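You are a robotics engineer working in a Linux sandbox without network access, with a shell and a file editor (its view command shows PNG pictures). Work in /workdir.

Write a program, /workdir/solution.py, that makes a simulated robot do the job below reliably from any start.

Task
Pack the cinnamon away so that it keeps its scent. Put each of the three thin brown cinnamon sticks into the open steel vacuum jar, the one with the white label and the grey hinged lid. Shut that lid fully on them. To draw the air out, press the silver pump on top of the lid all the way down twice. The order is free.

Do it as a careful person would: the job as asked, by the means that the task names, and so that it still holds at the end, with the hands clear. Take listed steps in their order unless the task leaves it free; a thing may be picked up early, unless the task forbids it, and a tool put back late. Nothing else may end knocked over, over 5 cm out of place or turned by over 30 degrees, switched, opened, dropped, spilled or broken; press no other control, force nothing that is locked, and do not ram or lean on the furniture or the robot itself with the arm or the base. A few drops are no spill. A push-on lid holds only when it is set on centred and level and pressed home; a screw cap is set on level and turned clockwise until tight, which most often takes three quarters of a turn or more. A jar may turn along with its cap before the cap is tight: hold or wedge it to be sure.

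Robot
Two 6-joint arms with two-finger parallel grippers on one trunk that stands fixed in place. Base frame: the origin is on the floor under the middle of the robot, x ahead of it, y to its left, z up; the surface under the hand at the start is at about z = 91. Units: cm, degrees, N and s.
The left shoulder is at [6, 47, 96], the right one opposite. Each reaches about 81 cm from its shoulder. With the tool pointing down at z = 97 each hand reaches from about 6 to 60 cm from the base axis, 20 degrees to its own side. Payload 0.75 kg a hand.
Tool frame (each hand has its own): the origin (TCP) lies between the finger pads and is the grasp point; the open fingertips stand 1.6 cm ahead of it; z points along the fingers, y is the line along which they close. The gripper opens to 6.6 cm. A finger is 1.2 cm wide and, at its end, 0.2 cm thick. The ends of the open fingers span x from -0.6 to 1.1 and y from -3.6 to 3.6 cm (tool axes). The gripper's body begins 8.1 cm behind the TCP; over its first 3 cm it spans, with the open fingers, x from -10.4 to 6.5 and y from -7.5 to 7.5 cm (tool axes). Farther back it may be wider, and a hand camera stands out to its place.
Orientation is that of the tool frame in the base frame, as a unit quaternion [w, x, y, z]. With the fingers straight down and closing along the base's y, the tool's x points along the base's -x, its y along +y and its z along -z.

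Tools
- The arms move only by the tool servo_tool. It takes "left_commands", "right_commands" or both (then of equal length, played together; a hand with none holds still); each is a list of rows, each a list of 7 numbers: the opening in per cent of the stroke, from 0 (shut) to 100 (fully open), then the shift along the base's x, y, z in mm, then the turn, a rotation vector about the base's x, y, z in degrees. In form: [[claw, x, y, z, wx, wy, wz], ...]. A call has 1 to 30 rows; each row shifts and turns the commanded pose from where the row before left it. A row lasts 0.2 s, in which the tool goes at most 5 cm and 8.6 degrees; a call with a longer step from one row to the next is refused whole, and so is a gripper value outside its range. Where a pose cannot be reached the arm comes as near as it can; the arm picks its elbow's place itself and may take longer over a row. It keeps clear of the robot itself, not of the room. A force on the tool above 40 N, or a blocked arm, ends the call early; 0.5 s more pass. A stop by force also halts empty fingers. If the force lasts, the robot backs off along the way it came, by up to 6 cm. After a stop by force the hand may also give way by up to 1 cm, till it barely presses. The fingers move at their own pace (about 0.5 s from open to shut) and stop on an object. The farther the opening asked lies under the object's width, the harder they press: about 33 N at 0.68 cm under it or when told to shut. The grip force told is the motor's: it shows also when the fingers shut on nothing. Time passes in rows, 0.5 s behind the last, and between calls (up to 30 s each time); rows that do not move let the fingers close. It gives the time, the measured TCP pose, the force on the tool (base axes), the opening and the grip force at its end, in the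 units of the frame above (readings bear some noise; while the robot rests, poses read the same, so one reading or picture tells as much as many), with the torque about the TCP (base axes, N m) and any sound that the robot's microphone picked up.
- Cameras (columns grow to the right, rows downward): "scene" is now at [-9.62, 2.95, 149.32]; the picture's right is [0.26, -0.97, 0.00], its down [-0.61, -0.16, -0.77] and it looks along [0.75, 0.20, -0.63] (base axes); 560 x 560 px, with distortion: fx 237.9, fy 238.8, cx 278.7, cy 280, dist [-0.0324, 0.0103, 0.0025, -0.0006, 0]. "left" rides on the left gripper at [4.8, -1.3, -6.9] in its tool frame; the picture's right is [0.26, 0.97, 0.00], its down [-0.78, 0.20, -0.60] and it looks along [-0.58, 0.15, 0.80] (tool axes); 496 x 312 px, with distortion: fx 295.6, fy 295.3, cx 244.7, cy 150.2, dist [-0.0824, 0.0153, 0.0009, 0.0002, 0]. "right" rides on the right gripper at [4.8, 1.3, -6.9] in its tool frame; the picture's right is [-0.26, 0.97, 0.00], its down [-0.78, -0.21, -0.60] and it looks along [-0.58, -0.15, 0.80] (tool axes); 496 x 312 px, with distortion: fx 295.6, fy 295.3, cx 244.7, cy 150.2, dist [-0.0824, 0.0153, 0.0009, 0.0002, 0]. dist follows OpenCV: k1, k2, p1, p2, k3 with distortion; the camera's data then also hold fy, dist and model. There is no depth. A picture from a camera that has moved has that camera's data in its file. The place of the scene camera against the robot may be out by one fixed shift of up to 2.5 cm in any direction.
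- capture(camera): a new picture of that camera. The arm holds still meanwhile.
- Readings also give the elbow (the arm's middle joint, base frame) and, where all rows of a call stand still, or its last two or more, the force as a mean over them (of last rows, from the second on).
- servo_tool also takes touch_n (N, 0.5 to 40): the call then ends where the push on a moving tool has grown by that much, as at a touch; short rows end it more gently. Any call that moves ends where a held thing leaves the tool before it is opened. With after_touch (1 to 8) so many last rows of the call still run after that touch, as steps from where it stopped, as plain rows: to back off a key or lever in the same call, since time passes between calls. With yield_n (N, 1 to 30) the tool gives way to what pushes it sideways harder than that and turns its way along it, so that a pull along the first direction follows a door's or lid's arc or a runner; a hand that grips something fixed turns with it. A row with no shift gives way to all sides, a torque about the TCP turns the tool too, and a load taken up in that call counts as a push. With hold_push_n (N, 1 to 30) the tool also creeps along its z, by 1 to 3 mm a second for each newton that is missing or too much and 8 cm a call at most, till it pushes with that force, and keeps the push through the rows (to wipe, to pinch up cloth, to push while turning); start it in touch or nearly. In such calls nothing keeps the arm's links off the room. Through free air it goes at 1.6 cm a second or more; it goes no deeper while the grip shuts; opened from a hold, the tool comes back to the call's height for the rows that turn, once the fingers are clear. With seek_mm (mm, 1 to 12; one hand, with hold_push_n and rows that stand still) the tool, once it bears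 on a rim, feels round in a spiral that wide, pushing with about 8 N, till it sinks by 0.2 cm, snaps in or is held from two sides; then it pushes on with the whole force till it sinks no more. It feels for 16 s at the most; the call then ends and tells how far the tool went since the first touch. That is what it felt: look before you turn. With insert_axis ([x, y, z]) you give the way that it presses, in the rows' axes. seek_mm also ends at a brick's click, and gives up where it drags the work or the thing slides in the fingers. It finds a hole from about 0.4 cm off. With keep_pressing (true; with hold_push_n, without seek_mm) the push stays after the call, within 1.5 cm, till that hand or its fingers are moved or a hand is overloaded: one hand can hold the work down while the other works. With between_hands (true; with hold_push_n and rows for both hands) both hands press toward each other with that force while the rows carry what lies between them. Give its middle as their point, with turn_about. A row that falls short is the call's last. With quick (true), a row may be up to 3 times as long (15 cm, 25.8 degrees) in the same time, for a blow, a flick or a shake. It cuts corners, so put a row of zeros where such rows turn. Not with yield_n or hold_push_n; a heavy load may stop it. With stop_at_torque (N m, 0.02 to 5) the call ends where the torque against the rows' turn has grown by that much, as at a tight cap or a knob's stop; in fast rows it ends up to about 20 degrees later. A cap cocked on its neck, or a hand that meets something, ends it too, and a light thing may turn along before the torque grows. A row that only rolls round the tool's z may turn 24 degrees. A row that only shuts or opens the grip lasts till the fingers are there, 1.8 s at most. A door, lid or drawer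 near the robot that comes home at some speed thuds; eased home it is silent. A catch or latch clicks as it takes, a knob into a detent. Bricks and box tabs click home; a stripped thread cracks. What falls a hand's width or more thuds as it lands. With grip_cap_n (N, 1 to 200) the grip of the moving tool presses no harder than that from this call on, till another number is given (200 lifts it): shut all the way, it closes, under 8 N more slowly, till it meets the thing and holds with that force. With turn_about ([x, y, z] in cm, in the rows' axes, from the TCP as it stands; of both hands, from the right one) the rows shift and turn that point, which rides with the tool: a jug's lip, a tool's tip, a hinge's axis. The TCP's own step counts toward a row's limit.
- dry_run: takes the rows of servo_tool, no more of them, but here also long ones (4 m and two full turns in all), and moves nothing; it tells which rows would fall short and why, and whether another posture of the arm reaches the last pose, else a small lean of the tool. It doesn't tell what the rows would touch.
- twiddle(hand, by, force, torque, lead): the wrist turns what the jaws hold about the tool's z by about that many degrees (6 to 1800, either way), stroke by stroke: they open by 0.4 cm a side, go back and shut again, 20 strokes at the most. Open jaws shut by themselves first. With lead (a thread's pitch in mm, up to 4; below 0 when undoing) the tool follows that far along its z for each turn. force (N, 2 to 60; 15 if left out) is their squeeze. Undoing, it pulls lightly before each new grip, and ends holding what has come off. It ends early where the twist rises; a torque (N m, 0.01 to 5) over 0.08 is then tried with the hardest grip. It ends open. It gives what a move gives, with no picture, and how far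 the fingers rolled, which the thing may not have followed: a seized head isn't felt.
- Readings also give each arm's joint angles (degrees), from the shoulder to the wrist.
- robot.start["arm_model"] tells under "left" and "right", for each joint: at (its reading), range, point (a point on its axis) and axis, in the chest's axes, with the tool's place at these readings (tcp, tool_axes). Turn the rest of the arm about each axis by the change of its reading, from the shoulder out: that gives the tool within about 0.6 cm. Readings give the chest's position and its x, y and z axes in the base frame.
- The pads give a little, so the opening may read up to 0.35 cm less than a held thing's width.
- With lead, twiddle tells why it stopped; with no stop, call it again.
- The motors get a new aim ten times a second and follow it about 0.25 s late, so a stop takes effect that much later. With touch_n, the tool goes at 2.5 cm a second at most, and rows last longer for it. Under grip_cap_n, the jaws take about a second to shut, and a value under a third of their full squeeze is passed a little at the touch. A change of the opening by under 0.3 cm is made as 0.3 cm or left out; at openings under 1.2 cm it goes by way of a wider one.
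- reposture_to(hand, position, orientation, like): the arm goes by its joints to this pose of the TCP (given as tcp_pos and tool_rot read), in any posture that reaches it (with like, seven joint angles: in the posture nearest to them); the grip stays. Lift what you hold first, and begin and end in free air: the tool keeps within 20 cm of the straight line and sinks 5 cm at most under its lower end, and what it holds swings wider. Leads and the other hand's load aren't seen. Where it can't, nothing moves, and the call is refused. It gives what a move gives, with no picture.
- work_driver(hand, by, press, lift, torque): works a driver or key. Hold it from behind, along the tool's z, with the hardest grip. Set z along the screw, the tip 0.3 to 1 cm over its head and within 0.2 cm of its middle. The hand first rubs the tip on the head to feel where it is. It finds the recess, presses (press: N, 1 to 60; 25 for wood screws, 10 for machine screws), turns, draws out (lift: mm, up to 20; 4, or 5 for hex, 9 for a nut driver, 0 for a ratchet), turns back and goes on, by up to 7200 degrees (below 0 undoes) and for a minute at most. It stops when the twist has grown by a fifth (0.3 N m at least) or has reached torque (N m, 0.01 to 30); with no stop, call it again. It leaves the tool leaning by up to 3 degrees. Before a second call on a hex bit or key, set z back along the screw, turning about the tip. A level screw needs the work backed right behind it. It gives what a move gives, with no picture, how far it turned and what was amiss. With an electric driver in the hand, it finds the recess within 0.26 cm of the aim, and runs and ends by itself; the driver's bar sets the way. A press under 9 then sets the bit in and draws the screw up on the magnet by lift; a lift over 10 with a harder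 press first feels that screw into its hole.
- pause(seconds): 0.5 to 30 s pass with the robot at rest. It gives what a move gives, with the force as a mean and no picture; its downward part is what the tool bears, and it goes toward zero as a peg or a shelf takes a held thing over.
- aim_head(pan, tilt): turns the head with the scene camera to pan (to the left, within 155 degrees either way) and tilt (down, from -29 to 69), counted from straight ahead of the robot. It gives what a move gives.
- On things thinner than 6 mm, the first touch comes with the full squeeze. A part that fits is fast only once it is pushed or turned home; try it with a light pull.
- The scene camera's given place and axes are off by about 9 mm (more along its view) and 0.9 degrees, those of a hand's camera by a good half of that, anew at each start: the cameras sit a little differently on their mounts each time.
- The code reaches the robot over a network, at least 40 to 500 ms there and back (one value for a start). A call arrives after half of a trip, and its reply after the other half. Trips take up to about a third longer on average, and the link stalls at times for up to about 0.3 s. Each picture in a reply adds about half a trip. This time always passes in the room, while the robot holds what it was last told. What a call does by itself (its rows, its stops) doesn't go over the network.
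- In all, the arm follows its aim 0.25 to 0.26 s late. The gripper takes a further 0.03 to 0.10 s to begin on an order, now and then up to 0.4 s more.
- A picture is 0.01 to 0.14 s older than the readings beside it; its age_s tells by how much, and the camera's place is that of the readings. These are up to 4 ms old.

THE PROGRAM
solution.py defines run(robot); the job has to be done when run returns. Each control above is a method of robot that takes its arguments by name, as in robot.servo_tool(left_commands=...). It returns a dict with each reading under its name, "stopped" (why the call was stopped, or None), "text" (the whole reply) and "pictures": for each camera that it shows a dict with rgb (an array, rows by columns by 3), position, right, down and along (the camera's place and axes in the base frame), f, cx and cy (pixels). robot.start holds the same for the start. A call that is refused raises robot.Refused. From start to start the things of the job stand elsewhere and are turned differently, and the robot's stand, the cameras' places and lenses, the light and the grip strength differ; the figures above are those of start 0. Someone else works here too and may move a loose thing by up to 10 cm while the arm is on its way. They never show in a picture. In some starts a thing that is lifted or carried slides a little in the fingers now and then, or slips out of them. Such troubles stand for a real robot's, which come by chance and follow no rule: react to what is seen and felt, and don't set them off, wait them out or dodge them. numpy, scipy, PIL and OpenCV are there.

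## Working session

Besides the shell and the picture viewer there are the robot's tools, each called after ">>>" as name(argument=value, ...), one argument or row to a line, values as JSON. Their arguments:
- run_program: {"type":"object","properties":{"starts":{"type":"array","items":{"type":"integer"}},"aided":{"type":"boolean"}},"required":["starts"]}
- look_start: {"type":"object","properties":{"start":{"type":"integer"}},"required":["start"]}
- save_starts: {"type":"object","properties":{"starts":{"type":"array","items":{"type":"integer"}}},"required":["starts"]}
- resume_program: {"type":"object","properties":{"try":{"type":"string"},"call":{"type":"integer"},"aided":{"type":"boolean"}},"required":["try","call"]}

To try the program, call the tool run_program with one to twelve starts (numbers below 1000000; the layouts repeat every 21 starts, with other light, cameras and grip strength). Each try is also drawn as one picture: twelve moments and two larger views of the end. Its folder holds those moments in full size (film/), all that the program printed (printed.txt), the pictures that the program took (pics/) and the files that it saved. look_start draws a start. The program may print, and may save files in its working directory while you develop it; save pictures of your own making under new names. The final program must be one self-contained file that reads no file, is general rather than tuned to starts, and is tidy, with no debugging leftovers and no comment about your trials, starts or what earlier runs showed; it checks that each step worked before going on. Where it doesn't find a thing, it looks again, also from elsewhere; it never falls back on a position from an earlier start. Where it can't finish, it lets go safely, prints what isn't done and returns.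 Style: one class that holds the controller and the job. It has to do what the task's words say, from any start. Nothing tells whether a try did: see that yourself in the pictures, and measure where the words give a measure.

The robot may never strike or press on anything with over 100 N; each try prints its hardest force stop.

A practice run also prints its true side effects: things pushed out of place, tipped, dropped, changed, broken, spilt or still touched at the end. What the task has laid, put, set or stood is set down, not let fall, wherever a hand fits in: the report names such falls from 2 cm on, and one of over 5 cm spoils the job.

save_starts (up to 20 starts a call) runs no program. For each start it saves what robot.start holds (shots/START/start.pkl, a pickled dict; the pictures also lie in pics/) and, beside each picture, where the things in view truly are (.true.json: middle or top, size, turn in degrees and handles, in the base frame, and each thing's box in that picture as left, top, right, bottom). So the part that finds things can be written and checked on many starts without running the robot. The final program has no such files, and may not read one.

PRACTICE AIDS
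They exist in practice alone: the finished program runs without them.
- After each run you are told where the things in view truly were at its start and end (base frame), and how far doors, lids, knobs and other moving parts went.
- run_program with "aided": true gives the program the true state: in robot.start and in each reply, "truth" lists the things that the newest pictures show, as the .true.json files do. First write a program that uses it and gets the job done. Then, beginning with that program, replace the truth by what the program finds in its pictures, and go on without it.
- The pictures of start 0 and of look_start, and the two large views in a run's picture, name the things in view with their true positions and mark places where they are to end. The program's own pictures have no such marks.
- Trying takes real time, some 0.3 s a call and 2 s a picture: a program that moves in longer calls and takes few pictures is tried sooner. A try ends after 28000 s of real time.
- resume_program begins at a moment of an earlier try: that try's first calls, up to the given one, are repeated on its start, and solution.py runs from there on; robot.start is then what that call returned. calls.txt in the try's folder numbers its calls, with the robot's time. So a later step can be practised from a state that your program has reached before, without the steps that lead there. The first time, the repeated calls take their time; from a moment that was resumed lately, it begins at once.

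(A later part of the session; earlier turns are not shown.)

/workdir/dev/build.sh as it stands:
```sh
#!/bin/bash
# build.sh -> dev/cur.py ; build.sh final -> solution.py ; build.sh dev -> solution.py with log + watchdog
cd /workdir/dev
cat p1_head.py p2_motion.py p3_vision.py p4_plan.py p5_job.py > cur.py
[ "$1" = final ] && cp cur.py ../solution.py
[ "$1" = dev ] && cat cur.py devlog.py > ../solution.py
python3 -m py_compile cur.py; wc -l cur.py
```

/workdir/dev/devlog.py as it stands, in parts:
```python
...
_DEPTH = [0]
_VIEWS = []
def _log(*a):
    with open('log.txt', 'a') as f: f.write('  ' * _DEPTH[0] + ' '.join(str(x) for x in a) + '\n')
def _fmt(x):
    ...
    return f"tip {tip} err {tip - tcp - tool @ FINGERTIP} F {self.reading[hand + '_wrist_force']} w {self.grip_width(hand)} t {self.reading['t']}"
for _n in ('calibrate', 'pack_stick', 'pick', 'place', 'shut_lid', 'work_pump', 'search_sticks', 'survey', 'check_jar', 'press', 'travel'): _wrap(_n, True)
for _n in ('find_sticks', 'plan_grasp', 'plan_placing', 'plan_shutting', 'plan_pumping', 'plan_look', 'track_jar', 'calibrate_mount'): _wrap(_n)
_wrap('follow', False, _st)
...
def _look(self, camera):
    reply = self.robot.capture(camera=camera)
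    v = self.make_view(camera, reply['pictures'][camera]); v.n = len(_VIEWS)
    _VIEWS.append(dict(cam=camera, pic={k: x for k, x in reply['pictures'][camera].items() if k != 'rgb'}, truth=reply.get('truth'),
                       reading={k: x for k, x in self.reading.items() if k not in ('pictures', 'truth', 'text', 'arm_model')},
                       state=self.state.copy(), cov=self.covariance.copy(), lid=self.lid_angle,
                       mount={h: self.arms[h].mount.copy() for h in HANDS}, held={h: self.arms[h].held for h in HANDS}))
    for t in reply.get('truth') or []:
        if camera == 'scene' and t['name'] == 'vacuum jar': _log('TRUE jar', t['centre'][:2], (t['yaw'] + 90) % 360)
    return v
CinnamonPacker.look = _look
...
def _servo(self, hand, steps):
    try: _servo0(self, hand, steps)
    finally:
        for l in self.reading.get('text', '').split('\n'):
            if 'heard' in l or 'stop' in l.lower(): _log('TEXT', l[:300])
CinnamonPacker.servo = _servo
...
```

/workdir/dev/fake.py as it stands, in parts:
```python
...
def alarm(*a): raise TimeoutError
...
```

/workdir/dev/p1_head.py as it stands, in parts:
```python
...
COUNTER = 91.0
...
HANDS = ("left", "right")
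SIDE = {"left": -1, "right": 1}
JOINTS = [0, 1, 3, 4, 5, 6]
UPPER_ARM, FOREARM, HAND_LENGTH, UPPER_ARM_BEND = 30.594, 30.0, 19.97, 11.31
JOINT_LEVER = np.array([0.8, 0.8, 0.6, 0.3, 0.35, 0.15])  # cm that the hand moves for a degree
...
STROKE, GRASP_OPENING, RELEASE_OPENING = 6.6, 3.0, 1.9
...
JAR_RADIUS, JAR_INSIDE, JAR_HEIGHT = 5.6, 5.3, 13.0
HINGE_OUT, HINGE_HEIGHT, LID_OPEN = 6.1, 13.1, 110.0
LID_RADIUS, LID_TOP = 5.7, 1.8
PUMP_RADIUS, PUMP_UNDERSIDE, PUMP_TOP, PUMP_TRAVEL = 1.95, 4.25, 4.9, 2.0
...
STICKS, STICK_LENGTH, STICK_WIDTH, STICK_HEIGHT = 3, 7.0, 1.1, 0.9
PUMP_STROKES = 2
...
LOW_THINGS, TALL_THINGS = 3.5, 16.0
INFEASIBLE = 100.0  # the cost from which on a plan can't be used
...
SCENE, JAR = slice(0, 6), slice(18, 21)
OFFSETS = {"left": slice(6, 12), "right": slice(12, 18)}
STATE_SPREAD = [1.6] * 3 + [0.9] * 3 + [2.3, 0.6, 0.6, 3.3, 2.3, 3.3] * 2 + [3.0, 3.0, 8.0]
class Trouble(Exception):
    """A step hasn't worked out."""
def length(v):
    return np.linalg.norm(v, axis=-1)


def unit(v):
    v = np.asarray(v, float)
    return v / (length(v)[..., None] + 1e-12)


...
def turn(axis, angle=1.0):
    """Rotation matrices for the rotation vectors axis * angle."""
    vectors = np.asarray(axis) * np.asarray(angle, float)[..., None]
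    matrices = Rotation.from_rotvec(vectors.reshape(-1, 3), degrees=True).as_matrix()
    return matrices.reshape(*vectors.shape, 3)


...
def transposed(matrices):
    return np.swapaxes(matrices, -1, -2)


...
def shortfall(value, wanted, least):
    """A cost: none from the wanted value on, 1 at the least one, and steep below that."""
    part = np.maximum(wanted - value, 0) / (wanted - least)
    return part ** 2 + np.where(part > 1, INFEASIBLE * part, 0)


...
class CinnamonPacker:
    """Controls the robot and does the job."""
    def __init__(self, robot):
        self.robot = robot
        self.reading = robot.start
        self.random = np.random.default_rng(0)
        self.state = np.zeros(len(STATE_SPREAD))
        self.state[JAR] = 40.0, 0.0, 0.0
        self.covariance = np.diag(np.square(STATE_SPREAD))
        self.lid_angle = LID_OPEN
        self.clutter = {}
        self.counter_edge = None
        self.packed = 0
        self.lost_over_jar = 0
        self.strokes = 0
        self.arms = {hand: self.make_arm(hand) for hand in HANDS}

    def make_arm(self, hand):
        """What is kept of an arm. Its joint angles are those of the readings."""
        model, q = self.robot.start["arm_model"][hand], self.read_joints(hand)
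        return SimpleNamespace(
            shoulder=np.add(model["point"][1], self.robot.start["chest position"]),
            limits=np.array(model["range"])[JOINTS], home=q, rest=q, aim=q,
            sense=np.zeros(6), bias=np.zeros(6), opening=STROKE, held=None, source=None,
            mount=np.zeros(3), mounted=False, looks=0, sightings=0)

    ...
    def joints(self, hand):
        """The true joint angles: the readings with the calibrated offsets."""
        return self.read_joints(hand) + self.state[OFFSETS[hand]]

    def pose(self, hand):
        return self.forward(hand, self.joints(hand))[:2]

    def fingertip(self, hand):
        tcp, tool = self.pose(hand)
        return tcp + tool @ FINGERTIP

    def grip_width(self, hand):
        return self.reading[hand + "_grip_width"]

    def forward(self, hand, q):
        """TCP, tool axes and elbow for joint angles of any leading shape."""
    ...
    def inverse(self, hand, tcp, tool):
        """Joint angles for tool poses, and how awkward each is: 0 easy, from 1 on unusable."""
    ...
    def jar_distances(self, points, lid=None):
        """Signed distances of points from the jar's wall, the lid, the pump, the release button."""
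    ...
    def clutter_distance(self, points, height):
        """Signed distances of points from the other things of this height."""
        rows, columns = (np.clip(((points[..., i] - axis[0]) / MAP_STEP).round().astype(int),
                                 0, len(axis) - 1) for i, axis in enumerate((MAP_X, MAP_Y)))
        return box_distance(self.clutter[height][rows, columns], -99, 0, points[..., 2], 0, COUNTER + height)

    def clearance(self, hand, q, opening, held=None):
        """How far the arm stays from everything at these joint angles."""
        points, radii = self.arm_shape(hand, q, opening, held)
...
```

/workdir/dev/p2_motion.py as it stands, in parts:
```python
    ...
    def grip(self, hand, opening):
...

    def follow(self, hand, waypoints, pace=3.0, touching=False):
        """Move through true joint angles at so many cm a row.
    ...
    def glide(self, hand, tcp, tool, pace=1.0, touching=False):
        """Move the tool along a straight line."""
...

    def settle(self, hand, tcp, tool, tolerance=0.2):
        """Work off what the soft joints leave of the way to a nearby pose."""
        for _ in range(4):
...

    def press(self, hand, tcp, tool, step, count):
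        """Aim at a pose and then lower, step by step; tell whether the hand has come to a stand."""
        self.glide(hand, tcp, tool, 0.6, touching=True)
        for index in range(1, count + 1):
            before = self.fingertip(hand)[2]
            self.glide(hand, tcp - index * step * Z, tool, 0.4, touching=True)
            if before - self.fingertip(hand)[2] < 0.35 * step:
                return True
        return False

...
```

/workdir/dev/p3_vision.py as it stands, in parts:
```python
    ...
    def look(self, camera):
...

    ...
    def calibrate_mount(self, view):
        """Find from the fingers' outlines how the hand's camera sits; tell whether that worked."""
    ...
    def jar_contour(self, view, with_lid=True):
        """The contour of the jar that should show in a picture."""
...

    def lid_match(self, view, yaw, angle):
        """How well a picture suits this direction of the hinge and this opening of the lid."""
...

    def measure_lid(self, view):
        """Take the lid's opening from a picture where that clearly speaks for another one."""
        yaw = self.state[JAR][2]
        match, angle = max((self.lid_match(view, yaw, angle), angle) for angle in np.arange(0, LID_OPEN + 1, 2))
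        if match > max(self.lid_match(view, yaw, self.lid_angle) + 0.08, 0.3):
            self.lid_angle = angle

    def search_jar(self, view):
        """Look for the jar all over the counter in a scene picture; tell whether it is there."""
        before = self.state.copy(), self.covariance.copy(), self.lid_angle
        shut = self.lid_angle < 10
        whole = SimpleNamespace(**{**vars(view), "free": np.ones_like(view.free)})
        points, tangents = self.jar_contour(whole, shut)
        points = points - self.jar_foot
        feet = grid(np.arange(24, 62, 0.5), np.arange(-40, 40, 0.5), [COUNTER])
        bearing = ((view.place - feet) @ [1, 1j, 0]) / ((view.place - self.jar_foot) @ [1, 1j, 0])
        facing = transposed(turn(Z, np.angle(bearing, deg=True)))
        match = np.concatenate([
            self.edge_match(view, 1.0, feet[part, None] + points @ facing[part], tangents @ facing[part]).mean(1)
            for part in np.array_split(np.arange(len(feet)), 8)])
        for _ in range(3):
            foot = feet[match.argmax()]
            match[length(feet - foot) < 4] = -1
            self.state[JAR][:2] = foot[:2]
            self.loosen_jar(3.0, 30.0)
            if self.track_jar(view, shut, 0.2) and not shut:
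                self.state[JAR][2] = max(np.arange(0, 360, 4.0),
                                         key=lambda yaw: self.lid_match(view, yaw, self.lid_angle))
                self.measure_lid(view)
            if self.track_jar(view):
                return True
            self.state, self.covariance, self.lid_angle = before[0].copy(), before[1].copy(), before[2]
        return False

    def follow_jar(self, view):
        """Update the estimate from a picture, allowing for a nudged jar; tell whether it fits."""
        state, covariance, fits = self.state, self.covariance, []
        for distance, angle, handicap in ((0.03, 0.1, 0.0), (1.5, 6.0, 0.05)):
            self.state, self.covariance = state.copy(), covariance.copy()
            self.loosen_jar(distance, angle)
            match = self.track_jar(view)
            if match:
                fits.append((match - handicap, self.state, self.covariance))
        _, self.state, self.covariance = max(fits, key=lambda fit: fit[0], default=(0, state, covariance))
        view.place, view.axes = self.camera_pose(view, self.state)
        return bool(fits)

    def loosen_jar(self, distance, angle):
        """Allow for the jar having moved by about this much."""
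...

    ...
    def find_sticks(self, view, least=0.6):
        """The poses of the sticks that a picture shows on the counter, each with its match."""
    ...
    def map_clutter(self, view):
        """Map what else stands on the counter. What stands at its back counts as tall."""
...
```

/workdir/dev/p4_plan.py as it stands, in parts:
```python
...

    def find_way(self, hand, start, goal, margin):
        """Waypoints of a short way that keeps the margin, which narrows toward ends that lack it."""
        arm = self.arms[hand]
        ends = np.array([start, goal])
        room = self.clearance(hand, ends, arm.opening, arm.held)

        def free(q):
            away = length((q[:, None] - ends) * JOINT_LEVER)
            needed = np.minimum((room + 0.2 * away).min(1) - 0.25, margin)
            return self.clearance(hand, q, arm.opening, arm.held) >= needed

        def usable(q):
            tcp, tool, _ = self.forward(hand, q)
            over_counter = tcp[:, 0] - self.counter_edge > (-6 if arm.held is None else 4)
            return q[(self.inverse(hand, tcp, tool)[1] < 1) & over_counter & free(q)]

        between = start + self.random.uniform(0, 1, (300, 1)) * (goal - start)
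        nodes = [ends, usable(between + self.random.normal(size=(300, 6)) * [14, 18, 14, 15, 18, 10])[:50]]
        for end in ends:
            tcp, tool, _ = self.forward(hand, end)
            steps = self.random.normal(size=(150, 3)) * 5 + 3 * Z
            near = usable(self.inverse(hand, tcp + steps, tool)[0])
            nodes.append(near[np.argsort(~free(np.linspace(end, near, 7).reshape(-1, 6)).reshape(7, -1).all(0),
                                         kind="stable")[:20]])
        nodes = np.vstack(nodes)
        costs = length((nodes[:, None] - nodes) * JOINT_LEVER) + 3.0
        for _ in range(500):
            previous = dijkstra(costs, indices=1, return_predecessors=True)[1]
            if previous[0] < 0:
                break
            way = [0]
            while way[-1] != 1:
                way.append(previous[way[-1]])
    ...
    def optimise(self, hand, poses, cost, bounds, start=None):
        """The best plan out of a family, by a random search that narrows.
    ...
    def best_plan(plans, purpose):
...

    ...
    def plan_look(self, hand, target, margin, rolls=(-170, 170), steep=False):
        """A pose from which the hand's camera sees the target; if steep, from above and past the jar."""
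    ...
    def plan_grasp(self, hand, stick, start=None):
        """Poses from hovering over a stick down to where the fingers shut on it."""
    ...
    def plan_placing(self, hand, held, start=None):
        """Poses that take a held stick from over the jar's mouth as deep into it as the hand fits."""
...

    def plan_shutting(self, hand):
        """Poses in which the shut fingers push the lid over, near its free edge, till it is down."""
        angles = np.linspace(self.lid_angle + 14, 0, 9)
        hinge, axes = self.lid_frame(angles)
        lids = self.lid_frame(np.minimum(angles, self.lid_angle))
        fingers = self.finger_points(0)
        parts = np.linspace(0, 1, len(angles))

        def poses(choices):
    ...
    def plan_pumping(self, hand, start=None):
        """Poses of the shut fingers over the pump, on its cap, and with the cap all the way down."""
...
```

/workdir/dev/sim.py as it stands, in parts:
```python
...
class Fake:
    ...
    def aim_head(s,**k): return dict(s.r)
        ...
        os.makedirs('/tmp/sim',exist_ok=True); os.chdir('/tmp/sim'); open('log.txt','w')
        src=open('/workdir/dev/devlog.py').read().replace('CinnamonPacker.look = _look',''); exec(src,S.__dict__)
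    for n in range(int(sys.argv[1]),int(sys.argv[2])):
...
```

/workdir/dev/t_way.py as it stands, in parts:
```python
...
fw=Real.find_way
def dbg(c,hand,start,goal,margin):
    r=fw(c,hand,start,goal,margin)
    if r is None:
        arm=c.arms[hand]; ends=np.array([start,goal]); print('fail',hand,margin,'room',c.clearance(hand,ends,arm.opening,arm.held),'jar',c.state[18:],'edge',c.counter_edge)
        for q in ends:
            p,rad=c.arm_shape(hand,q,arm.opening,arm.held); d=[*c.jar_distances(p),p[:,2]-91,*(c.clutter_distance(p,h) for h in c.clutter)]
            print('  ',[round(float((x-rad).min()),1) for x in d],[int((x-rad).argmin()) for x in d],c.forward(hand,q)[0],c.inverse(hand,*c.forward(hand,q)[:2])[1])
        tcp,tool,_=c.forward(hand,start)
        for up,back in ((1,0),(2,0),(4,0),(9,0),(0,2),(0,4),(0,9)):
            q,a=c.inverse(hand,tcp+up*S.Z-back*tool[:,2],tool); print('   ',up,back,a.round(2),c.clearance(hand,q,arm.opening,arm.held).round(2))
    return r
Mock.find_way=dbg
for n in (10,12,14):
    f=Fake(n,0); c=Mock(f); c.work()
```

```bash
cd /workdir; python3 - <<'EOF'
def sub(p, a, b):
    s=open(p).read(); assert s.count(a)==1, (p, a, s.count(a)); open(p,'w').write(s.replace(a,b))
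p='dev/p2_motion.py'
s=open(p).read(); a=s.index("    def press(self")
s=s[:a]+'''    def press(self, hand, tcp, tool, pace, step, count):
        """Aim at a pose and then lower, step by step; tell whether the hand has come to a stand."""
        self.glide(hand, tcp, tool, pace, touching=True)
        for index in range(1, count + 1):
            before = self.reading[hand + "_tcp_pos"][2]
            self.glide(hand, tcp - index * step * Z, tool, pace, touching=True)
            if before - self.reading[hand + "_tcp_pos"][2] < 0.35 * step:
                return True
        return False

    def travel(self, hand, goal, margin=2.5, pace=3.0):
        """Go round everything to these joint angles."""
        for share in (1.0, 0.6, 0.3):
            waypoints = self.find_way(hand, self.joints(hand), goal, share * margin)
            if waypoints is not None:
                return self.follow(hand, waypoints, pace)
        raise Trouble("there is no free way for the arm")

    def withdraw(self, hand):
        """Bring an arm out of the way: with a stick low over the counter, else home and open."""
        arm = self.arms[hand]
        goal = arm.home + self.state[OFFSETS[hand]]
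        if arm.held is not None:
            tcp, tool, _ = self.forward(hand, goal)
            goal = self.inverse(hand, np.array([self.counter_edge + 10, tcp[1], COUNTER + 11]), tool)[0]
        if length((self.joints(hand) - goal) * JOINT_LEVER) > 5:
            self.travel(hand, goal)
        if arm.held is None:
            self.grip(hand, STROKE)
'''
open(p,'w').write(s)

p='dev/p4_plan.py'
sub(p,'''    def plan_shutting(self, hand):''','''    def plan_laying(self, hand):
        """Poses that lay the held stick on a free spot of the counter, near the other arm."""
        arm, grasp = self.arms[hand], self.arms[hand].grasp
        centre = np.r_[grasp.stick[:2], 0]

        def poses(choices):
            turned = turn(Z, choices[:, 2])
            tcp = choices[:, None] * [1, 1, 0] + (grasp.tcp - centre) @ transposed(turned)
            return tcp, turned[:, None] @ grasp.tool

        def cost(choices, tcp, tool, q):
            spots = choices * [1, 1, 0] + COUNTER * Z
            room = self.clearance(hand, q[:, 0], GRASP_OPENING, arm.held)
            others = [length(spots[:, :2] - stick[:2]) for stick in self.sticks if length(stick[:2] - centre[:2]) > 3]
            free = np.minimum.reduce([self.clutter_distance(spots, LOW_THINGS), self.jar_distances(spots)[0], *others])
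            return (3 * shortfall(room, 3.0, 1.5) + 3 * shortfall(free, 8.0, 4.5)
                    + length(spots - self.arms[OTHER[hand]].shoulder) / 3)

        return self.optimise(hand, poses, cost, [self.counter_edge + np.array([5, 18]), (-40, 40), (-180, 180)])

    def plan_shutting(self, hand):''')

p='dev/p1_head.py'
sub(p,'''SIDE = {"left": -1, "right": 1}
''','''OTHER = {"left": "right", "right": "left"}
SIDE = {"left": -1, "right": 1}
''')
sub(p,"held=None, source=None,","held=None, grasp=None,")
sub(p,'''        self.packed = 0
''','''        self.sticks = []
        self.attempts = []
        self.packed = 0
''')

p='dev/p3_vision.py'
sub(p,'''    def measure_lid(self, view):''','''    def best_yaw(self, view):
        """The direction of the hinge that suits a picture best, and how well."""
        return max(((yaw, self.lid_match(view, yaw, self.lid_angle)) for yaw in np.arange(0, 360, 4.0)),
                   key=lambda pair: pair[1])

    def measure_lid(self, view):''')
sub(p,'''                self.state[JAR][2] = max(np.arange(0, 360, 4.0),
                                         key=lambda yaw: self.lid_match(view, yaw, self.lid_angle))
''','''                self.state[JAR][2] = self.best_yaw(view)[0]
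''')
sub(p,'''        return bool(fits)
''','''        if fits and view.camera == "scene":
            return self.best_yaw(view)[1] < self.lid_match(view, self.state[JAR][2], self.lid_angle) + 0.15
        return bool(fits)
''')
EOF
cat > dev/p5_job.py <<'EOF'

    # ------------------------------------------------------------------ keeping track

    def holds_stick(self, hand):
        return 0.3 < self.grip_width(hand) < STICK_WIDTH + 0.3

    def stand_clear(self):
        """Note a stick that has left the fingers, and bring both arms out of the way."""
        for hand, arm in self.arms.items():
            if arm.held is not None and not self.holds_stick(hand):
                arm.held = None
                self.lost_over_jar += length((self.fingertip(hand) - self.jar_foot)[:2]) < JAR_RADIUS + 6
            self.withdraw(hand)

    def survey(self):
        """With both arms out of the way, see how things stand; give the scene picture."""
        self.stand_clear()
        for pan in (None, 0, 25, -25):
            if pan is not None:
                self.reading = self.robot.aim_head(pan=pan, tilt=45)
                self.covariance[SCENE, SCENE] += np.diag(np.square(STATE_SPREAD[SCENE])) / 4
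            view = self.look("scene")
            if self.clutter:
                self.measure_lid(view)
            if self.clutter and self.follow_jar(view) or self.search_jar(view):
                self.measure_lid(view)
                self.map_clutter(view)
                return view
        raise Trouble("the jar is nowhere to be seen")

    def check_jar(self, hand=None):
        """Raise Trouble if the jar has left its place; tell whether the hand's camera saw it."""
        before = self.state[JAR].copy()
        view = self.look("scene")
        if not self.follow_jar(view) and len(self.jar_contour(view)[0]) > 90:
            self.search_jar(view)
            raise Trouble("the jar is no longer in its place")
        if length((self.state[JAR] - before) * [1, 1, 0.2]) > 1.5:
            raise Trouble("the jar has moved")
        return hand is not None and self.follow_jar(self.look(hand))

    def search_sticks(self):
        """Look with the hands' cameras behind the jar and along the counter."""
        behind = unit((self.jar_foot - self.robot.start["pictures"]["scene"]["position"]) * [1, 1, 0])
        places = [self.jar_foot + 10 * behind + side * np.cross(Z, behind) for side in (-5, 5)]
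        places += [np.array([self.counter_edge + 13, y, COUNTER]) for y in (-35, -18, 0, 18, 35)]
        for place in places:
            plans = [self.plan_look(hand, place, 3.0, steep=True) for hand in HANDS]
            plan = min(plans, key=lambda plan: plan.cost)
            if plan.cost < INFEASIBLE:
                self.withdraw(OTHER[plan.hand])
                self.travel(plan.hand, plan.q[0])
                sticks = self.promising(self.find_sticks(self.look(plan.hand)))
                if sticks:
                    return sticks
        return []

    def attempts_at(self, stick):
        return sum(length((stick - earlier)[:2]) < 1.5 for earlier in self.attempts)

    def promising(self, sticks):
        """The sticks that have been tried least often where they lie; none after three tries."""
        fewest = min([2] + [self.attempts_at(stick) for stick in sticks])
        return [stick for stick in sticks if self.attempts_at(stick) == fewest]

    # ------------------------------------------------------------------ the job
    # Each step looks how things stand, tells whether it is done and else works on.

    def calibrate(self):
        """Let each hand's camera see the jar from two sides."""
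        for hand, arm in self.arms.items():
            for _ in range(5):
                if arm.sightings >= 2:
                    break
                if arm.sightings == 0:
                    self.survey()
                margin = 3.5 if arm.sightings else 7.0
                rolls = ((40, 170), (-170, -40))[arm.looks % 2]
                arm.looks += 1
                plan = self.plan_look(hand, self.jar_foot + 11 * Z, margin, rolls)
                if plan.cost < INFEASIBLE:
                    self.travel(hand, plan.q[0], margin)
                    arm.mounted = arm.mounted or self.calibrate_mount(self.look(hand))
                    arm.sightings += arm.mounted and self.check_jar(hand)
            if arm.sightings < 2:
                raise Trouble(f"the {hand} hand's camera doesn't find the jar")
        return True

    def pack_stick(self):
        """Take a stick to the jar unless all of them are in it."""
        view = self.survey()
        self.sticks = self.find_sticks(view)
        hand = next((hand for hand in HANDS if self.arms[hand].held is not None), None)
        if hand is None:
            sticks = self.promising(self.sticks)
            if not sticks and self.packed < STICKS:
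                sticks = self.search_sticks()
            if not sticks:
                if self.packed + self.lost_over_jar >= STICKS:
                    return True
                raise Trouble("a stick is nowhere to be seen")
            plan = self.choose_grasp(sticks)
            hand = plan.hand
            self.withdraw(OTHER[hand])
            self.pick(plan)
        plan = self.plan_placing(hand, self.arms[hand].held)
        if plan.cost < INFEASIBLE:
            self.place(plan)
        else:
            self.lay_down(hand)
        return False

    def choose_grasp(self, sticks):
        """The easiest grasp, if possible one from which that hand can go on into the jar."""
        plans = sorted((self.plan_grasp(hand, stick) for stick in sticks for hand in HANDS),
                       key=lambda plan: plan.cost)
        direct = (plan for plan in plans if plan.cost < INFEASIBLE
                  and self.plan_placing(plan.hand, plan.held).cost < INFEASIBLE)
        plan = next(direct, plans[0])
        self.attempts.append(plan.stick)
        return self.best_plan([plan], "take a stick")

    def pick(self, plan):
        """Hover over a stick, aim anew from the hand's picture, feel for the counter and grip."""
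        hand, arm = plan.hand, self.arms[plan.hand]
        self.grip(hand, GRASP_OPENING)
        for _ in range(3):
            self.travel(hand, plan.q[0])
            self.settle(hand, plan.tcp[0], plan.tool[0], 0.6)
            self.check_jar()
            sticks = self.find_sticks(self.look(hand), 0.45)
            stick = min(sticks, key=lambda seen: length((seen - plan.stick)[:2]), default=None)
            if stick is None or length((stick - plan.stick)[:2]) > 5:
                raise Trouble("the stick is no longer in its place")
            twist = (stick[2] - plan.stick[2] + 90) % 180 - 90
            near = length((stick - plan.stick)[:2]) < 1.8 and abs(twist) < 15
            stick[2] = plan.stick[2] + twist
            plan = self.plan_grasp(hand, stick, plan.choice if near else None)
            plan = self.best_plan([plan], "take a stick")
            if near:
                break
        else:
            raise Trouble("the stick doesn't stay in its place")
        tool = plan.tool[0]
        self.glide(hand, plan.tcp[1], tool)
        self.settle(hand, plan.tcp[1], tool)
        self.touch_down(hand, plan.tcp[2], tool)
        arm.held, arm.grasp = plan.held, plan
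        self.grip(hand, 0)
        if not self.holds_stick(hand):
            arm.held = None
            self.grip(hand, GRASP_OPENING)
        self.glide(hand, plan.tcp[0], tool)
        if not self.holds_stick(hand):
            raise Trouble("the fingers have missed the stick")

    def touch_down(self, hand, tcp, tool):
        """Lower the fingers onto the counter. Level ones ease off; slanting ones keep sinking."""
        if not self.press(hand, tcp - 0.3 * Z, tool, 0.5, 0.25, 6):
            raise Trouble("the fingers don't reach the counter")
        if abs(tool[2, 1]) < 0.15:
            self.glide(hand, np.r_[tcp[:2], self.pose(hand)[0][2]], tool, touching=True)

    def place(self, plan):
        """Hover over the jar, aim anew from the pictures, reach in and let the stick go."""
        hand, arm = plan.hand, self.arms[plan.hand]
        self.travel(hand, plan.q[0], pace=2.5)
        self.settle(hand, plan.tcp[0], plan.tool[0], 0.6)
        self.check_jar(hand)
        plan = self.best_plan([self.plan_placing(hand, arm.held, plan.choice)], "put a stick into the jar")
        tool = plan.tool[0]
        self.glide(hand, plan.tcp[1], tool)
        self.settle(hand, plan.tcp[1], tool)
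        self.glide(hand, plan.tcp[-1], tool, 0.8, touching=True)
        self.check_jar()
        if not self.holds_stick(hand):
            raise Trouble("the stick has slipped out")
        arm.held = None
        self.packed += 1
        self.grip(hand, RELEASE_OPENING)
        self.glide(hand, plan.tcp[0], tool)

    def lay_down(self, hand):
        """Lay the held stick on the counter, where the other hand can take it."""
        plan = self.best_plan([self.plan_laying(hand)], "lay a stick down")
        tool = plan.tool[0]
        self.travel(hand, plan.q[0])
        self.glide(hand, plan.tcp[1], tool)
        self.touch_down(hand, plan.tcp[2], tool)
        self.arms[hand].held = None
        self.grip(hand, GRASP_OPENING)
        self.glide(hand, plan.tcp[0], tool)

    def shut_lid(self):
        """Push the lid down unless it is seen to be shut."""
        self.survey()
        if self.lid_angle < LID_SHUT:
            return True
        plan = self.best_plan([self.plan_shutting(hand) for hand in HANDS], "shut the lid")
        hand = plan.hand
        self.grip(hand, 0)
        self.travel(hand, plan.q[0])
        self.check_jar()
        self.settle(hand, plan.tcp[0], plan.tool[0], 0.3)
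        for index in (2, 4, 6):
            self.follow(hand, plan.q[index - 1:index + 1], 1.2)
            self.lid_angle = plan.angles[index]
        self.follow(hand, plan.q[7], 0.8)
        self.press(hand, plan.tcp[-1] - 0.3 * Z, plan.tool[-1], 0.15, 0.5, 3)
        self.lid_angle = 0.0
        self.loosen_jar(0.5, 3.0)
        self.glide(hand, plan.tcp[-1] - 3.5 * plan.tool[-1][:, 2], plan.tool[-1])
        return False

    def work_pump(self):
        """Press the pump till it stands, and let it rise again, as often as is still due."""
        if not self.shut_lid():
            self.strokes = 0
            return False
        if self.strokes >= PUMP_STROKES:
            return True
        plan = self.best_plan([self.plan_pumping(hand) for hand in HANDS], "press the pump")
        hand = plan.hand
        self.grip(hand, 0)
        self.travel(hand, plan.q[0])
        while self.strokes < PUMP_STROKES:
            self.check_jar()
            plan = self.plan_pumping(hand, plan.choice)
            tool = plan.tool[0]
            self.settle(hand, plan.tcp[0], tool)
            stood = self.press(hand, plan.tcp[2] - 1.2 * Z, tool, 0.6, 0.8, 4)
            depth = plan.tcp[1][2] - self.pose(hand)[0][2]
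            self.glide(hand, plan.tcp[0], tool)
            if not stood or abs(depth - PUMP_TRAVEL) > 0.8:
                raise Trouble("the pump didn't come to a stand at its bottom")
            self.strokes += 1
        return False

    def let_go(self):
        """Lay down what is still held and leave both hands clear."""
        self.stand_clear()
        for hand, arm in self.arms.items():
            if arm.held is not None:
                self.lay_down(hand)
                self.withdraw(hand)
        return True

    def persist(self, step, tries):
        """Repeat a step till it tells that it is done, so many times at most."""
        for _ in range(tries):
            try:
                if step():
                    return True
            except (Trouble, self.robot.Refused) as trouble:
                print("Setback:", trouble)
        return False

    def work(self):
        steps = [("find the jar", self.calibrate, 3),
                 ("put the three sticks into the jar", self.pack_stick, STICKS + 11),
                 ("shut the lid", self.shut_lid, 5),
                 ("press the pump twice", self.work_pump, 5)]
        for index, (_, step, tries) in enumerate(steps):
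            if not self.persist(step, tries):
                print("Not done:", "; ".join(name for name, _, _ in steps[index:]))
                break
        if not self.persist(self.let_go, 3):
            print("Not done: clear the hands")


def run(robot):
    CinnamonPacker(robot).work()
EOF
python3 - <<'EOF'
def sub(p, a, b):
    s=open(p).read(); assert s.count(a)==1, (p, a, s.count(a)); open(p,'w').write(s.replace(a,b))
sub('/workdir/dev/p1_head.py',"HINGE_OUT, HINGE_HEIGHT, LID_OPEN = 6.1, 13.1, 110.0\n","HINGE_OUT, HINGE_HEIGHT = 6.1, 13.1\nLID_OPEN, LID_SHUT = 110.0, 3.0\n")
p='/workdir/dev/devlog.py'
sub(p,"if 'heard' in l or 'stop' in l.lower():","if ('heard' in l or 'stop' in l.lower()) and 'so far' not in l:")
sub(p,"'search_sticks', 'survey',","'search_sticks', 'lay_down', 'survey',")
sub(p,"'plan_placing', 'plan_shutting',","'plan_placing', 'plan_laying', 'plan_shutting',")
sub(p,"""        if camera == 'scene' and t['name'] == 'vacuum jar': _log('TRUE jar', t['centre'][:2], (t['yaw'] + 90) % 360)
""","""        key = (t['name'], *np.round(t.get('centre', t.get('top', [0, 0, 0])), 0).tolist(), round(t.get('yaw', 0) / 4))
        if camera == 'scene' and key not in _SEEN and ('jar' in t['name'] or 'cinnamon' in t['name']):
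            _SEEN.add(key); _log('TRUE', t['name'], t.get('centre', t.get('top')), round((t.get('yaw', 0) + 90) % 360, 1))
""")
sub(p,"_VIEWS = []\n","_VIEWS = []\n_SEEN = set()\n")
EOF
python3 - <<'EOF'
import json; print([ (t['name'],list(t)) for t in json.load(open('/workdir/shots/0/pics/000_scene.true.json'))][:8])
EOF
dev/build.sh; (OMP_NUM_THREADS=1 timeout 550 python3 dev/sim.py 0 11 0 > /tmp/a.txt 2>&1 &  OMP_NUM_THREADS=1 timeout 550 python3 dev/sim.py 11 21 0 > /tmp/b.txt 2>&1; wait); cat /tmp/a.txt /tmp/b.txt
```

```text
1242 cur.py
0 inside 3 lid 0.0 strokes 2 minc 1.30 t 170 calls 75 cpu 17
1 inside 3 lid 0.0 strokes 2 minc 1.45 t 168 calls 77 cpu 16
2 inside 3 lid 0.0 strokes 2 minc 1.14 t 172 calls 76 cpu 14
3 inside 3 lid 0.0 strokes 2 minc 1.13 t 166 calls 76 cpu 13
4 inside 3 lid 0.0 strokes 2 minc 1.32 t 168 calls 77 cpu 15
5 inside 3 lid 0.0 strokes 2 minc 1.33 t 177 calls 79 cpu 15
Setback: there is no free way for the arm
6 inside 3 lid 0.0 strokes 2 minc 1.29 t 173 calls 74 cpu 21
7 inside 3 lid 0.0 strokes 2 minc 1.40 t 183 calls 83 cpu 14
8 inside 3 lid 0.0 strokes 2 minc 1.31 t 175 calls 78 cpu 13
9 inside 3 lid 0.0 strokes 2 minc 1.43 t 166 calls 75 cpu 12
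10 inside 3 lid 0.0 strokes 2 minc 1.41 t 171 calls 75 cpu 13
11 inside 3 lid 0.0 strokes 2 minc 1.33 t 168 calls 77 cpu 16
12 inside 3 lid 0.0 strokes 2 minc 1.03 t 176 calls 81 cpu 18
13 inside 3 lid 0.0 strokes 2 minc 1.26 t 170 calls 80 cpu 13
14 inside 3 lid 0.0 strokes 2 minc 0.93 t 166 calls 77 cpu 16
15 inside 3 lid 0.0 strokes 2 minc 1.42 t 186 calls 82 cpu 17
16 inside 3 lid 0.0 strokes 2 minc 1.34 t 163 calls 75 cpu 13
17 inside 3 lid 0.0 strokes 2 minc 1.42 t 163 calls 74 cpu 14
18 inside 3 lid 0.0 strokes 2 minc 1.37 t 166 calls 79 cpu 13
19 inside 3 lid 0.0 strokes 2 minc 1.27 t 186 calls 83 cpu 12
20 inside 3 lid 0.0 strokes 2 minc 1.30 t 182 calls 76 cpu 13Traceback (most recent call last):
  File "<stdin>", line 1, in <module>
TypeError: string indices must be integers, not 'str'
```

```bash
cd /workdir; python3 - <<'EOF'
import pickle
v=pickle.load(open('runs/009_start0/views.pkl','rb'))
for t in v[0]['truth']: print({k:t[k] for k in t if k!='box'})
EOF
sed -i 's/for n in (10,12,14):/for n in (6,):/' dev/t_way.py; OMP_NUM_THREADS=1 timeout 500 python3 dev/t_way.py 2>&1 | head -50
```

```text
{'name': 'cinnamon stick', 'centre': [46.1, 19.4, 91.4], 'size': [1.1, 7.0, 0.9], 'yaw': -30.0, 'tilt': 0, 'foot_top_z': [91.0, 91.9]}
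{'name': 'vacuum jar', 'centre': [37.1, 4.5, 97.5], 'size': [11.6, 11.2, 13.0], 'yaw': -87.0, 'tilt': 0, 'foot_top_z': [91.0, 104.0]}
{'name': 'cinnamon stick', 'centre': [46.7, 34.4, 91.4], 'size': [1.1, 7.0, 0.9], 'yaw': -54.0, 'tilt': 0, 'foot_top_z': [91.0, 91.9]}
{'name': 'cinnamon stick', 'centre': [42.7, -14.6, 91.4], 'size': [1.1, 7.0, 0.9], 'yaw': -4.0, 'tilt': 0, 'foot_top_z': [91.0, 91.9]}
{'name': 'vacuum jar lid', 'centre': [46.2, 4.9, 109.6], 'handles': [[48.3, 5.0, 116.0]], 'moves': 'turns', 'axis': [-0.05, 1.0, 0.0], 'pivot': [43.2, 4.8, 104.1], 'now': 110.0, 'shut_open': [0.0, 110.0]}
{'name': 'bread slice', 'centre': [38.3, -43.5, 92.9], 'corners': [[34.1, -38.6, 93.2], [34.1, -48.4, 93.2], [43.2, -48.3, 93.2], [43.2, -38.7, 93.2]], 'top_z': 93.5}
{'name': 'sponge', 'centre': [38.0, 40.0, 92.5], 'corners': [[34.7, 44.3, 92.7], [35.5, 35.2, 92.7], [41.3, 35.7, 92.7], [40.5, 44.8, 92.7]], 'top_z': 94.0}
{'name': 'bread board', 'centre': [38.5, -37.0, 91.6], 'size': [27.0, 14.0, 1.2], 'yaw': 90.0, 'tilt': 0, 'foot_top_z': [91.0, 92.2]}
{'name': 'bread slice', 'centre': [38.3, -30.5, 92.9], 'corners': [[34.1, -25.6, 93.2], [34.1, -35.4, 93.2], [43.2, -35.3, 93.2], [43.2, -25.7, 93.2]], 'top_z': 93.5}
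{'name': 'toaster browning dial', 'centre': [51.2, -43.0, 94.8], 'handles': [[51.1, -43.0, 94.8]], 'moves': 'turns', 'axis': [1.0, 0.0, 0.0], 'pivot': [51.8, -43.0, 94.8], 'now': 100.0, 'shut_open': [0.0, 250.0]}
{'name': 'toaster cancel button', 'centre': [51.5, -37.0, 94.8], 'handles': [[51.4, -37.0, 94.8]], 'moves': 'slides', 'axis': [1.0, 0.0, 0.0], 'now': -0.0, 'shut_open': [0.0, 0.2]}
{'name': 'toaster lever', 'centre': [62.1, -40.0, 103.6], 'handles': [[50.2, -40.0, 107.3]], 'moves': 'slides', 'axis': [0.0, 0.0, -1.0], 'now': -0.0, 'shut_open': [0.0, 7.6]}
{'name': 'toaster', 'centre': [65.2, -40.0, 100.5], 'size': [17.0, 27.0, 19.0], 'yaw': -90.0, 'tilt': 0, 'foot_top_z': [91.0, 110.0]}
{'name': 'plate drawer', 'centre': [50.3, -46.1, 76.6], 'handles': [[28.9, -46.1, 78.8]], 'moves': 'slides', 'axis': [-1.0, 0.0, 0.0], 'now': 0.0, 'shut_open': [0.0, 39.0]}
fail right 2.5 room [2.25 3.1 ] jar [ 38.6   -6.   -86.39] edge 27.5
   [5.3, 3.5, 2.3, 4.0, 3.4, 4.7, 17.3] [145, 124, 124, 124, 139, 55, 123] [ 32.31 -20.34  96.06] 0.04444444444444192
   [3.1, 5.9, 8.2, 7.6, 15.4, 20.2, 14.3] [145, 145, 143, 116, 145, 145, 139] [ 36.42  -6.31 111.38] 0.007290731094674227
    1 0 0.11 1.69
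    2 0 0.17 1.27
    4 0 0.28 0.98
    9 0 0.5 0.89
    0 2 0.08 1.92
    0 4 0.1 2.24
    0 9 0.12 4.22
fail right 1.5 room [2.25 3.1 ] jar [ 38.6   -6.   -86.39] edge 27.5
   [5.3, 3.5, 2.3, 4.0, 3.4, 4.7, 17.3] [145, 124, 124, 124, 139, 55, 123] [ 32.31 -20.34  96.06] 0.04444444444444192
   [3.1, 5.9, 8.2, 7.6, 15.4, 20.2, 14.3] [145, 145, 143, 116, 145, 145, 139] [ 36.42  -6.31 111.38] 0.007290731094674227
    1 0 0.11 1.69
    2 0 0.17 1.27
    4 0 0.28 0.98
    9 0 0.5 0.89
    0 2 0.08 1.92
    0 4 0.1 2.24
    0 9 0.12 4.22
fail right 0.75 room [2.25 3.1 ] jar [ 38.6   -6.   -86.39] edge 27.5
   [5.3, 3.5, 2.3, 4.0, 3.4, 4.7, 17.3] [145, 124, 124, 124, 139, 55, 123] [ 32.31 -20.34  96.06] 0.04444444444444192
   [3.1, 5.9, 8.2, 7.6, 15.4, 20.2, 14.3] [145, 145, 143, 116, 145, 145, 139] [ 36.42  -6.31 111.38] 0.007290731094674227
    1 0 0.11 1.69
    2 0 0.17 1.27
    4 0 0.28 0.98
    9 0 0.5 0.89
    0 2 0.08 1.92
    0 4 0.1 2.24
    0 9 0.12 4.22
Setback: there is no free way for the arm
fail right 2.5 room [2.25 4.36] jar [ 38.6   -6.   -86.39] edge 27.5
   [5.3, 3.5, 2.3, 4.0, 3.4, 4.7, 17.3] [145, 124, 124, 124, 139, 55, 123] [ 32.31 -20.34  96.06] 0.04444444444444192
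   [28.7, 21.7, 19.9, 21.7, 7.9, 4.4, 5.3] [115, 123, 115, 123, 145, 145, 126] [ 37.5  -46.97 102.  ] 0.0
    1 0 0.11 1.69
    2 0 0.17 1.27
    4 0 0.28 0.98
    9 0 0.5 0.89
    0 2 0.08 1.92
    0 4 0.1 2.24
    0 9 0.12 4.22
```

```bash
cd /workdir; python3 - <<'EOF'
def sub(p, a, b):
    s=open(p).read(); assert s.count(a)==1, (p, a, s.count(a)); open(p,'w').write(s.replace(a,b))
sub('dev/p2_motion.py','''        """Go round everything to these joint angles."""
        for share in (1.0, 0.6, 0.3):
            waypoints = self.find_way(hand, self.joints(hand), goal, share * margin)
''','''        """Go round everything to these joint angles, with a stick over the counter if possible."""
        for share, inset in ((1.0, 4), (0.6, 1), (0.3, -6)):
            front = self.counter_edge + (-6 if self.arms[hand].held is None else inset)
            waypoints = self.find_way(hand, self.joints(hand), goal, share * margin, front)
''')
sub('dev/p2_motion.py','self.counter_edge + 10, tcp[1]','self.counter_edge + 7, tcp[1]')
sub('dev/p4_plan.py','''    def find_way(self, hand, start, goal, margin):
        """Waypoints of a short way that keeps the margin, which narrows toward ends that lack it."""
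''','''    def find_way(self, hand, start, goal, margin, front):
        """Waypoints, all at an x beyond front, of a short way that keeps the margin, or None.

        The margin narrows toward an end that lacks it.
        """
''')
sub('dev/p4_plan.py','''            over_counter = tcp[:, 0] - self.counter_edge > (-6 if arm.held is None else 4)
            return q[(self.inverse(hand, tcp, tool)[1] < 1) & over_counter & free(q)]
''','''            return q[(self.inverse(hand, tcp, tool)[1] < 1) & (tcp[:, 0] > front) & free(q)]
''')
sub('dev/p4_plan.py','''            nodes.append(near[np.argsort(~free(np.linspace(end, near, 7).reshape(-1, 6)).reshape(7, -1).all(0),
                                         kind="stable")[:20]])
''','''            direct = free(np.linspace(end, near, 7).reshape(-1, 6)).reshape(7, -1).all(0)
            nodes.append(np.vstack([near[direct], near[~direct]])[:20])
''')
EOF
dev/build.sh; (OMP_NUM_THREADS=1 timeout 550 python3 dev/sim.py 0 14 1 > /tmp/a.txt 2>&1 &  OMP_NUM_THREADS=1 timeout 550 python3 dev/sim.py 14 28 1 > /tmp/b.txt 2>&1; wait); cat /tmp/a.txt /tmp/b.txt | uniq -c
```

```text
1245 cur.py
      1 0 inside 3 lid 0.0 strokes 2 minc 1.36 t 163 calls 77 cpu 13
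      1 1 inside 3 lid 0.0 strokes 2 minc 1.34 t 186 calls 80 cpu 16
      1 2 inside 3 lid 0.0 strokes 2 minc 0.78 t 172 calls 75 cpu 16
      1 3 inside 3 lid 0.0 strokes 2 minc 1.20 t 179 calls 75 cpu 17
      1 4 inside 3 lid 0.0 strokes 2 minc 1.24 t 170 calls 81 cpu 13
      1 5 inside 3 lid 0.0 strokes 2 minc 1.04 t 173 calls 73 cpu 17
      1 6 inside 3 lid 0.0 strokes 2 minc 1.29 t 167 calls 73 cpu 15
      1 7 inside 3 lid 0.0 strokes 2 minc 1.33 t 164 calls 76 cpu 14
      1 8 inside 3 lid 0.0 strokes 2 minc 1.39 t 163 calls 75 cpu 16
      1 9 inside 3 lid 0.0 strokes 2 minc 1.21 t 178 calls 81 cpu 14
      1 10 inside 3 lid 0.0 strokes 2 minc 1.36 t 163 calls 73 cpu 14
      1 11 inside 3 lid 0.0 strokes 2 minc 1.26 t 166 calls 74 cpu 15
      3 Setback: there is no free way for the arm
      8 Setback: a stick is nowhere to be seen
      1 Not done: put the three sticks into the jar; shut the lid; press the pump twice
      1 12 inside 2 lid 110.0 strokes 0 minc 1.29 t 489 calls 155 cpu 67 [ 39.5 -12.7 112. ] [[47.4, 2.4, 240.5]]
      1 13 inside 3 lid 0.0 strokes 2 minc 0.83 t 179 calls 81 cpu 17
      1 14 inside 3 lid 0.0 strokes 2 minc 1.26 t 178 calls 79 cpu 13
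      1 15 inside 3 lid 0.0 strokes 2 minc 1.27 t 167 calls 75 cpu 13
      1 16 inside 3 lid 0.0 strokes 2 minc 1.24 t 162 calls 76 cpu 14
      1 17 inside 3 lid 0.0 strokes 2 minc 1.13 t 167 calls 79 cpu 14
      1 18 inside 3 lid 0.0 strokes 2 minc 1.28 t 169 calls 73 cpu 15
      1 Setback: there is no free way for the arm
      1 19 inside 3 lid 0.0 strokes 2 minc 0.78 t 240 calls 117 cpu 28
      1 20 inside 3 lid 0.0 strokes 2 minc 0.49 t 178 calls 81 cpu 19
      1 21 inside 3 lid 0.0 strokes 2 minc 1.49 t 170 calls 77 cpu 20
      1 22 inside 3 lid 0.0 strokes 2 minc 1.33 t 188 calls 76 cpu 19
      1 23 inside 3 lid 0.0 strokes 2 minc 1.31 t 170 calls 77 cpu 17
      1 24 inside 3 lid 0.0 strokes 2 minc 1.42 t 178 calls 79 cpu 22
      1 25 inside 3 lid 0.0 strokes 2 minc 1.35 t 168 calls 75 cpu 18
      1 26 inside 3 lid 0.0 strokes 2 minc 1.00 t 193 calls 81 cpu 19
      1 27 inside 3 lid 0.0 strokes 2 minc 0.73 t 209 calls 94 cpu 35
```

```bash
cd /workdir; sed -i 's/for n in (6,):/for n in (12,):/; s/Fake(n,0)/Fake(n,1)/; s/def dbg(c,hand,start,goal,margin):/def dbg(c,hand,start,goal,margin,front):/; s/r=fw(c,hand,start,goal,margin)/r=fw(c,hand,start,goal,margin,front)/; s/if r is None:/if r is None and margin<1:/' dev/t_way.py; OMP_NUM_THREADS=1 timeout 500 python3 dev/t_way.py 2>&1 | head -14
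```

```text
fail right 0.75 room [20.31  0.05] jar [ 39.49 -12.69 111.97] edge 28.5
   [30.0, 35.5, 38.2, 40.4, 23.4, 20.3, 22.0] [31, 115, 115, 115, 7, 7, 126] [ 30.18 -47.   116.01] 0.0
   [0.8, 0.8, 3.4, 3.5, 2.8, 3.6, 0.1] [124, 128, 123, 115, 3, 13, 108] [47.65  1.4  95.97] 0.6455039904358155
    1 0 0.0 21.29
    2 0 0.1 22.27
    4 0 0.55 24.24
    9 0 1.78 27.67
    0 2 0.1 22.27
    0 4 0.55 24.24
    0 9 1.78 27.67
Setback: there is no free way for the arm
fail right 0.75 room [20.18  0.05] jar [ 39.49 -12.69 111.97] edge 28.5
   [29.9, 35.5, 38.1, 40.4, 23.3, 20.2, 21.6] [31, 115, 115, 115, 7, 7, 126] [ 30.29 -47.   115.88] 0.0
   [0.7, 0.8, 3.1, 3.3, 3.0, 4.0, 0.1] [124, 122, 123, 115, 3, 25, 108] [47.43  1.   96.12] 0.8072112147025168
```

```bash
cd /workdir; python3 - <<'EOF'
def sub(p, a, b):
    s=open(p).read(); assert s.count(a)==1, (p, a, s.count(a)); open(p,'w').write(s.replace(a,b))
sub('dev/p5_job.py','''        direct = (plan for plan in plans if plan.cost < INFEASIBLE
''','''        direct = (plan for plan in plans if plan.cost < plans[0].cost + 10
''')
EOF
dev/build.sh dev; (OMP_NUM_THREADS=1 timeout 550 python3 dev/sim.py 12 13 1 log > /tmp/a.txt 2>&1 &  OMP_NUM_THREADS=1 timeout 550 python3 dev/sim.py 19 20 1 > /tmp/b.txt 2>&1; wait); cat /tmp/a.txt /tmp/b.txt | uniq -c
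cat > dev/t_smoke.py <<'EOF'
"""Real vision on saved start pictures: survey only (catches errors that the mock hides)."""
import sys,pickle,time,types,signal; signal.alarm(200)
import numpy as np
S=types.ModuleType('S'); exec(open('/workdir/dev/cur.py').read(),S.__dict__)
class R:
    Refused=KeyError
    def __init__(s,n): s.start=pickle.load(open(f'/workdir/shots/{n}/start.pkl','rb'))
    def capture(s,camera): return s.start
for n in map(int,sys.argv[1:]):
    c=S.CinnamonPacker(R(n)); t=time.time(); c.survey(); t1=time.time(); v=c.survey(); t2=time.time(); c.check_jar(); print(n,c.state[18:].round(1),c.lid_angle,len(c.find_sticks(v)),'%.1f %.1f %.1f'%(t1-t,t2-t1,time.time()-t2))
EOF
OMP_NUM_THREADS=1 python3 dev/t_smoke.py 22 23
```

```text
1245 cur.py
      3 Setback: there is no free way for the arm
      8 Setback: a stick is nowhere to be seen
      1 Not done: put the three sticks into the jar; shut the lid; press the pump twice
      1 12 inside 2 lid 110.0 strokes 0 minc 1.29 t 466 calls 151 cpu 49 [ 39.5 -12.7 112. ] [[47.4, 2.4, 240.5]]
      8 Setback: a stick is nowhere to be seen
      1 Not done: put the three sticks into the jar; shut the lid; press the pump twice
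      1 19 inside 2 lid 110.0 strokes 0 minc 1.41 t 584 calls 199 cpu 47 [  42.3    4.1 -119.1] [[38.0, -14.2, 69.5]]
22 [37.8 -0.5 37.2] 110.0 3 1.4 0.5 0.9
23 [37.8 -7.4 24.8] 110.0 3 0.9 0.5 0.8
```

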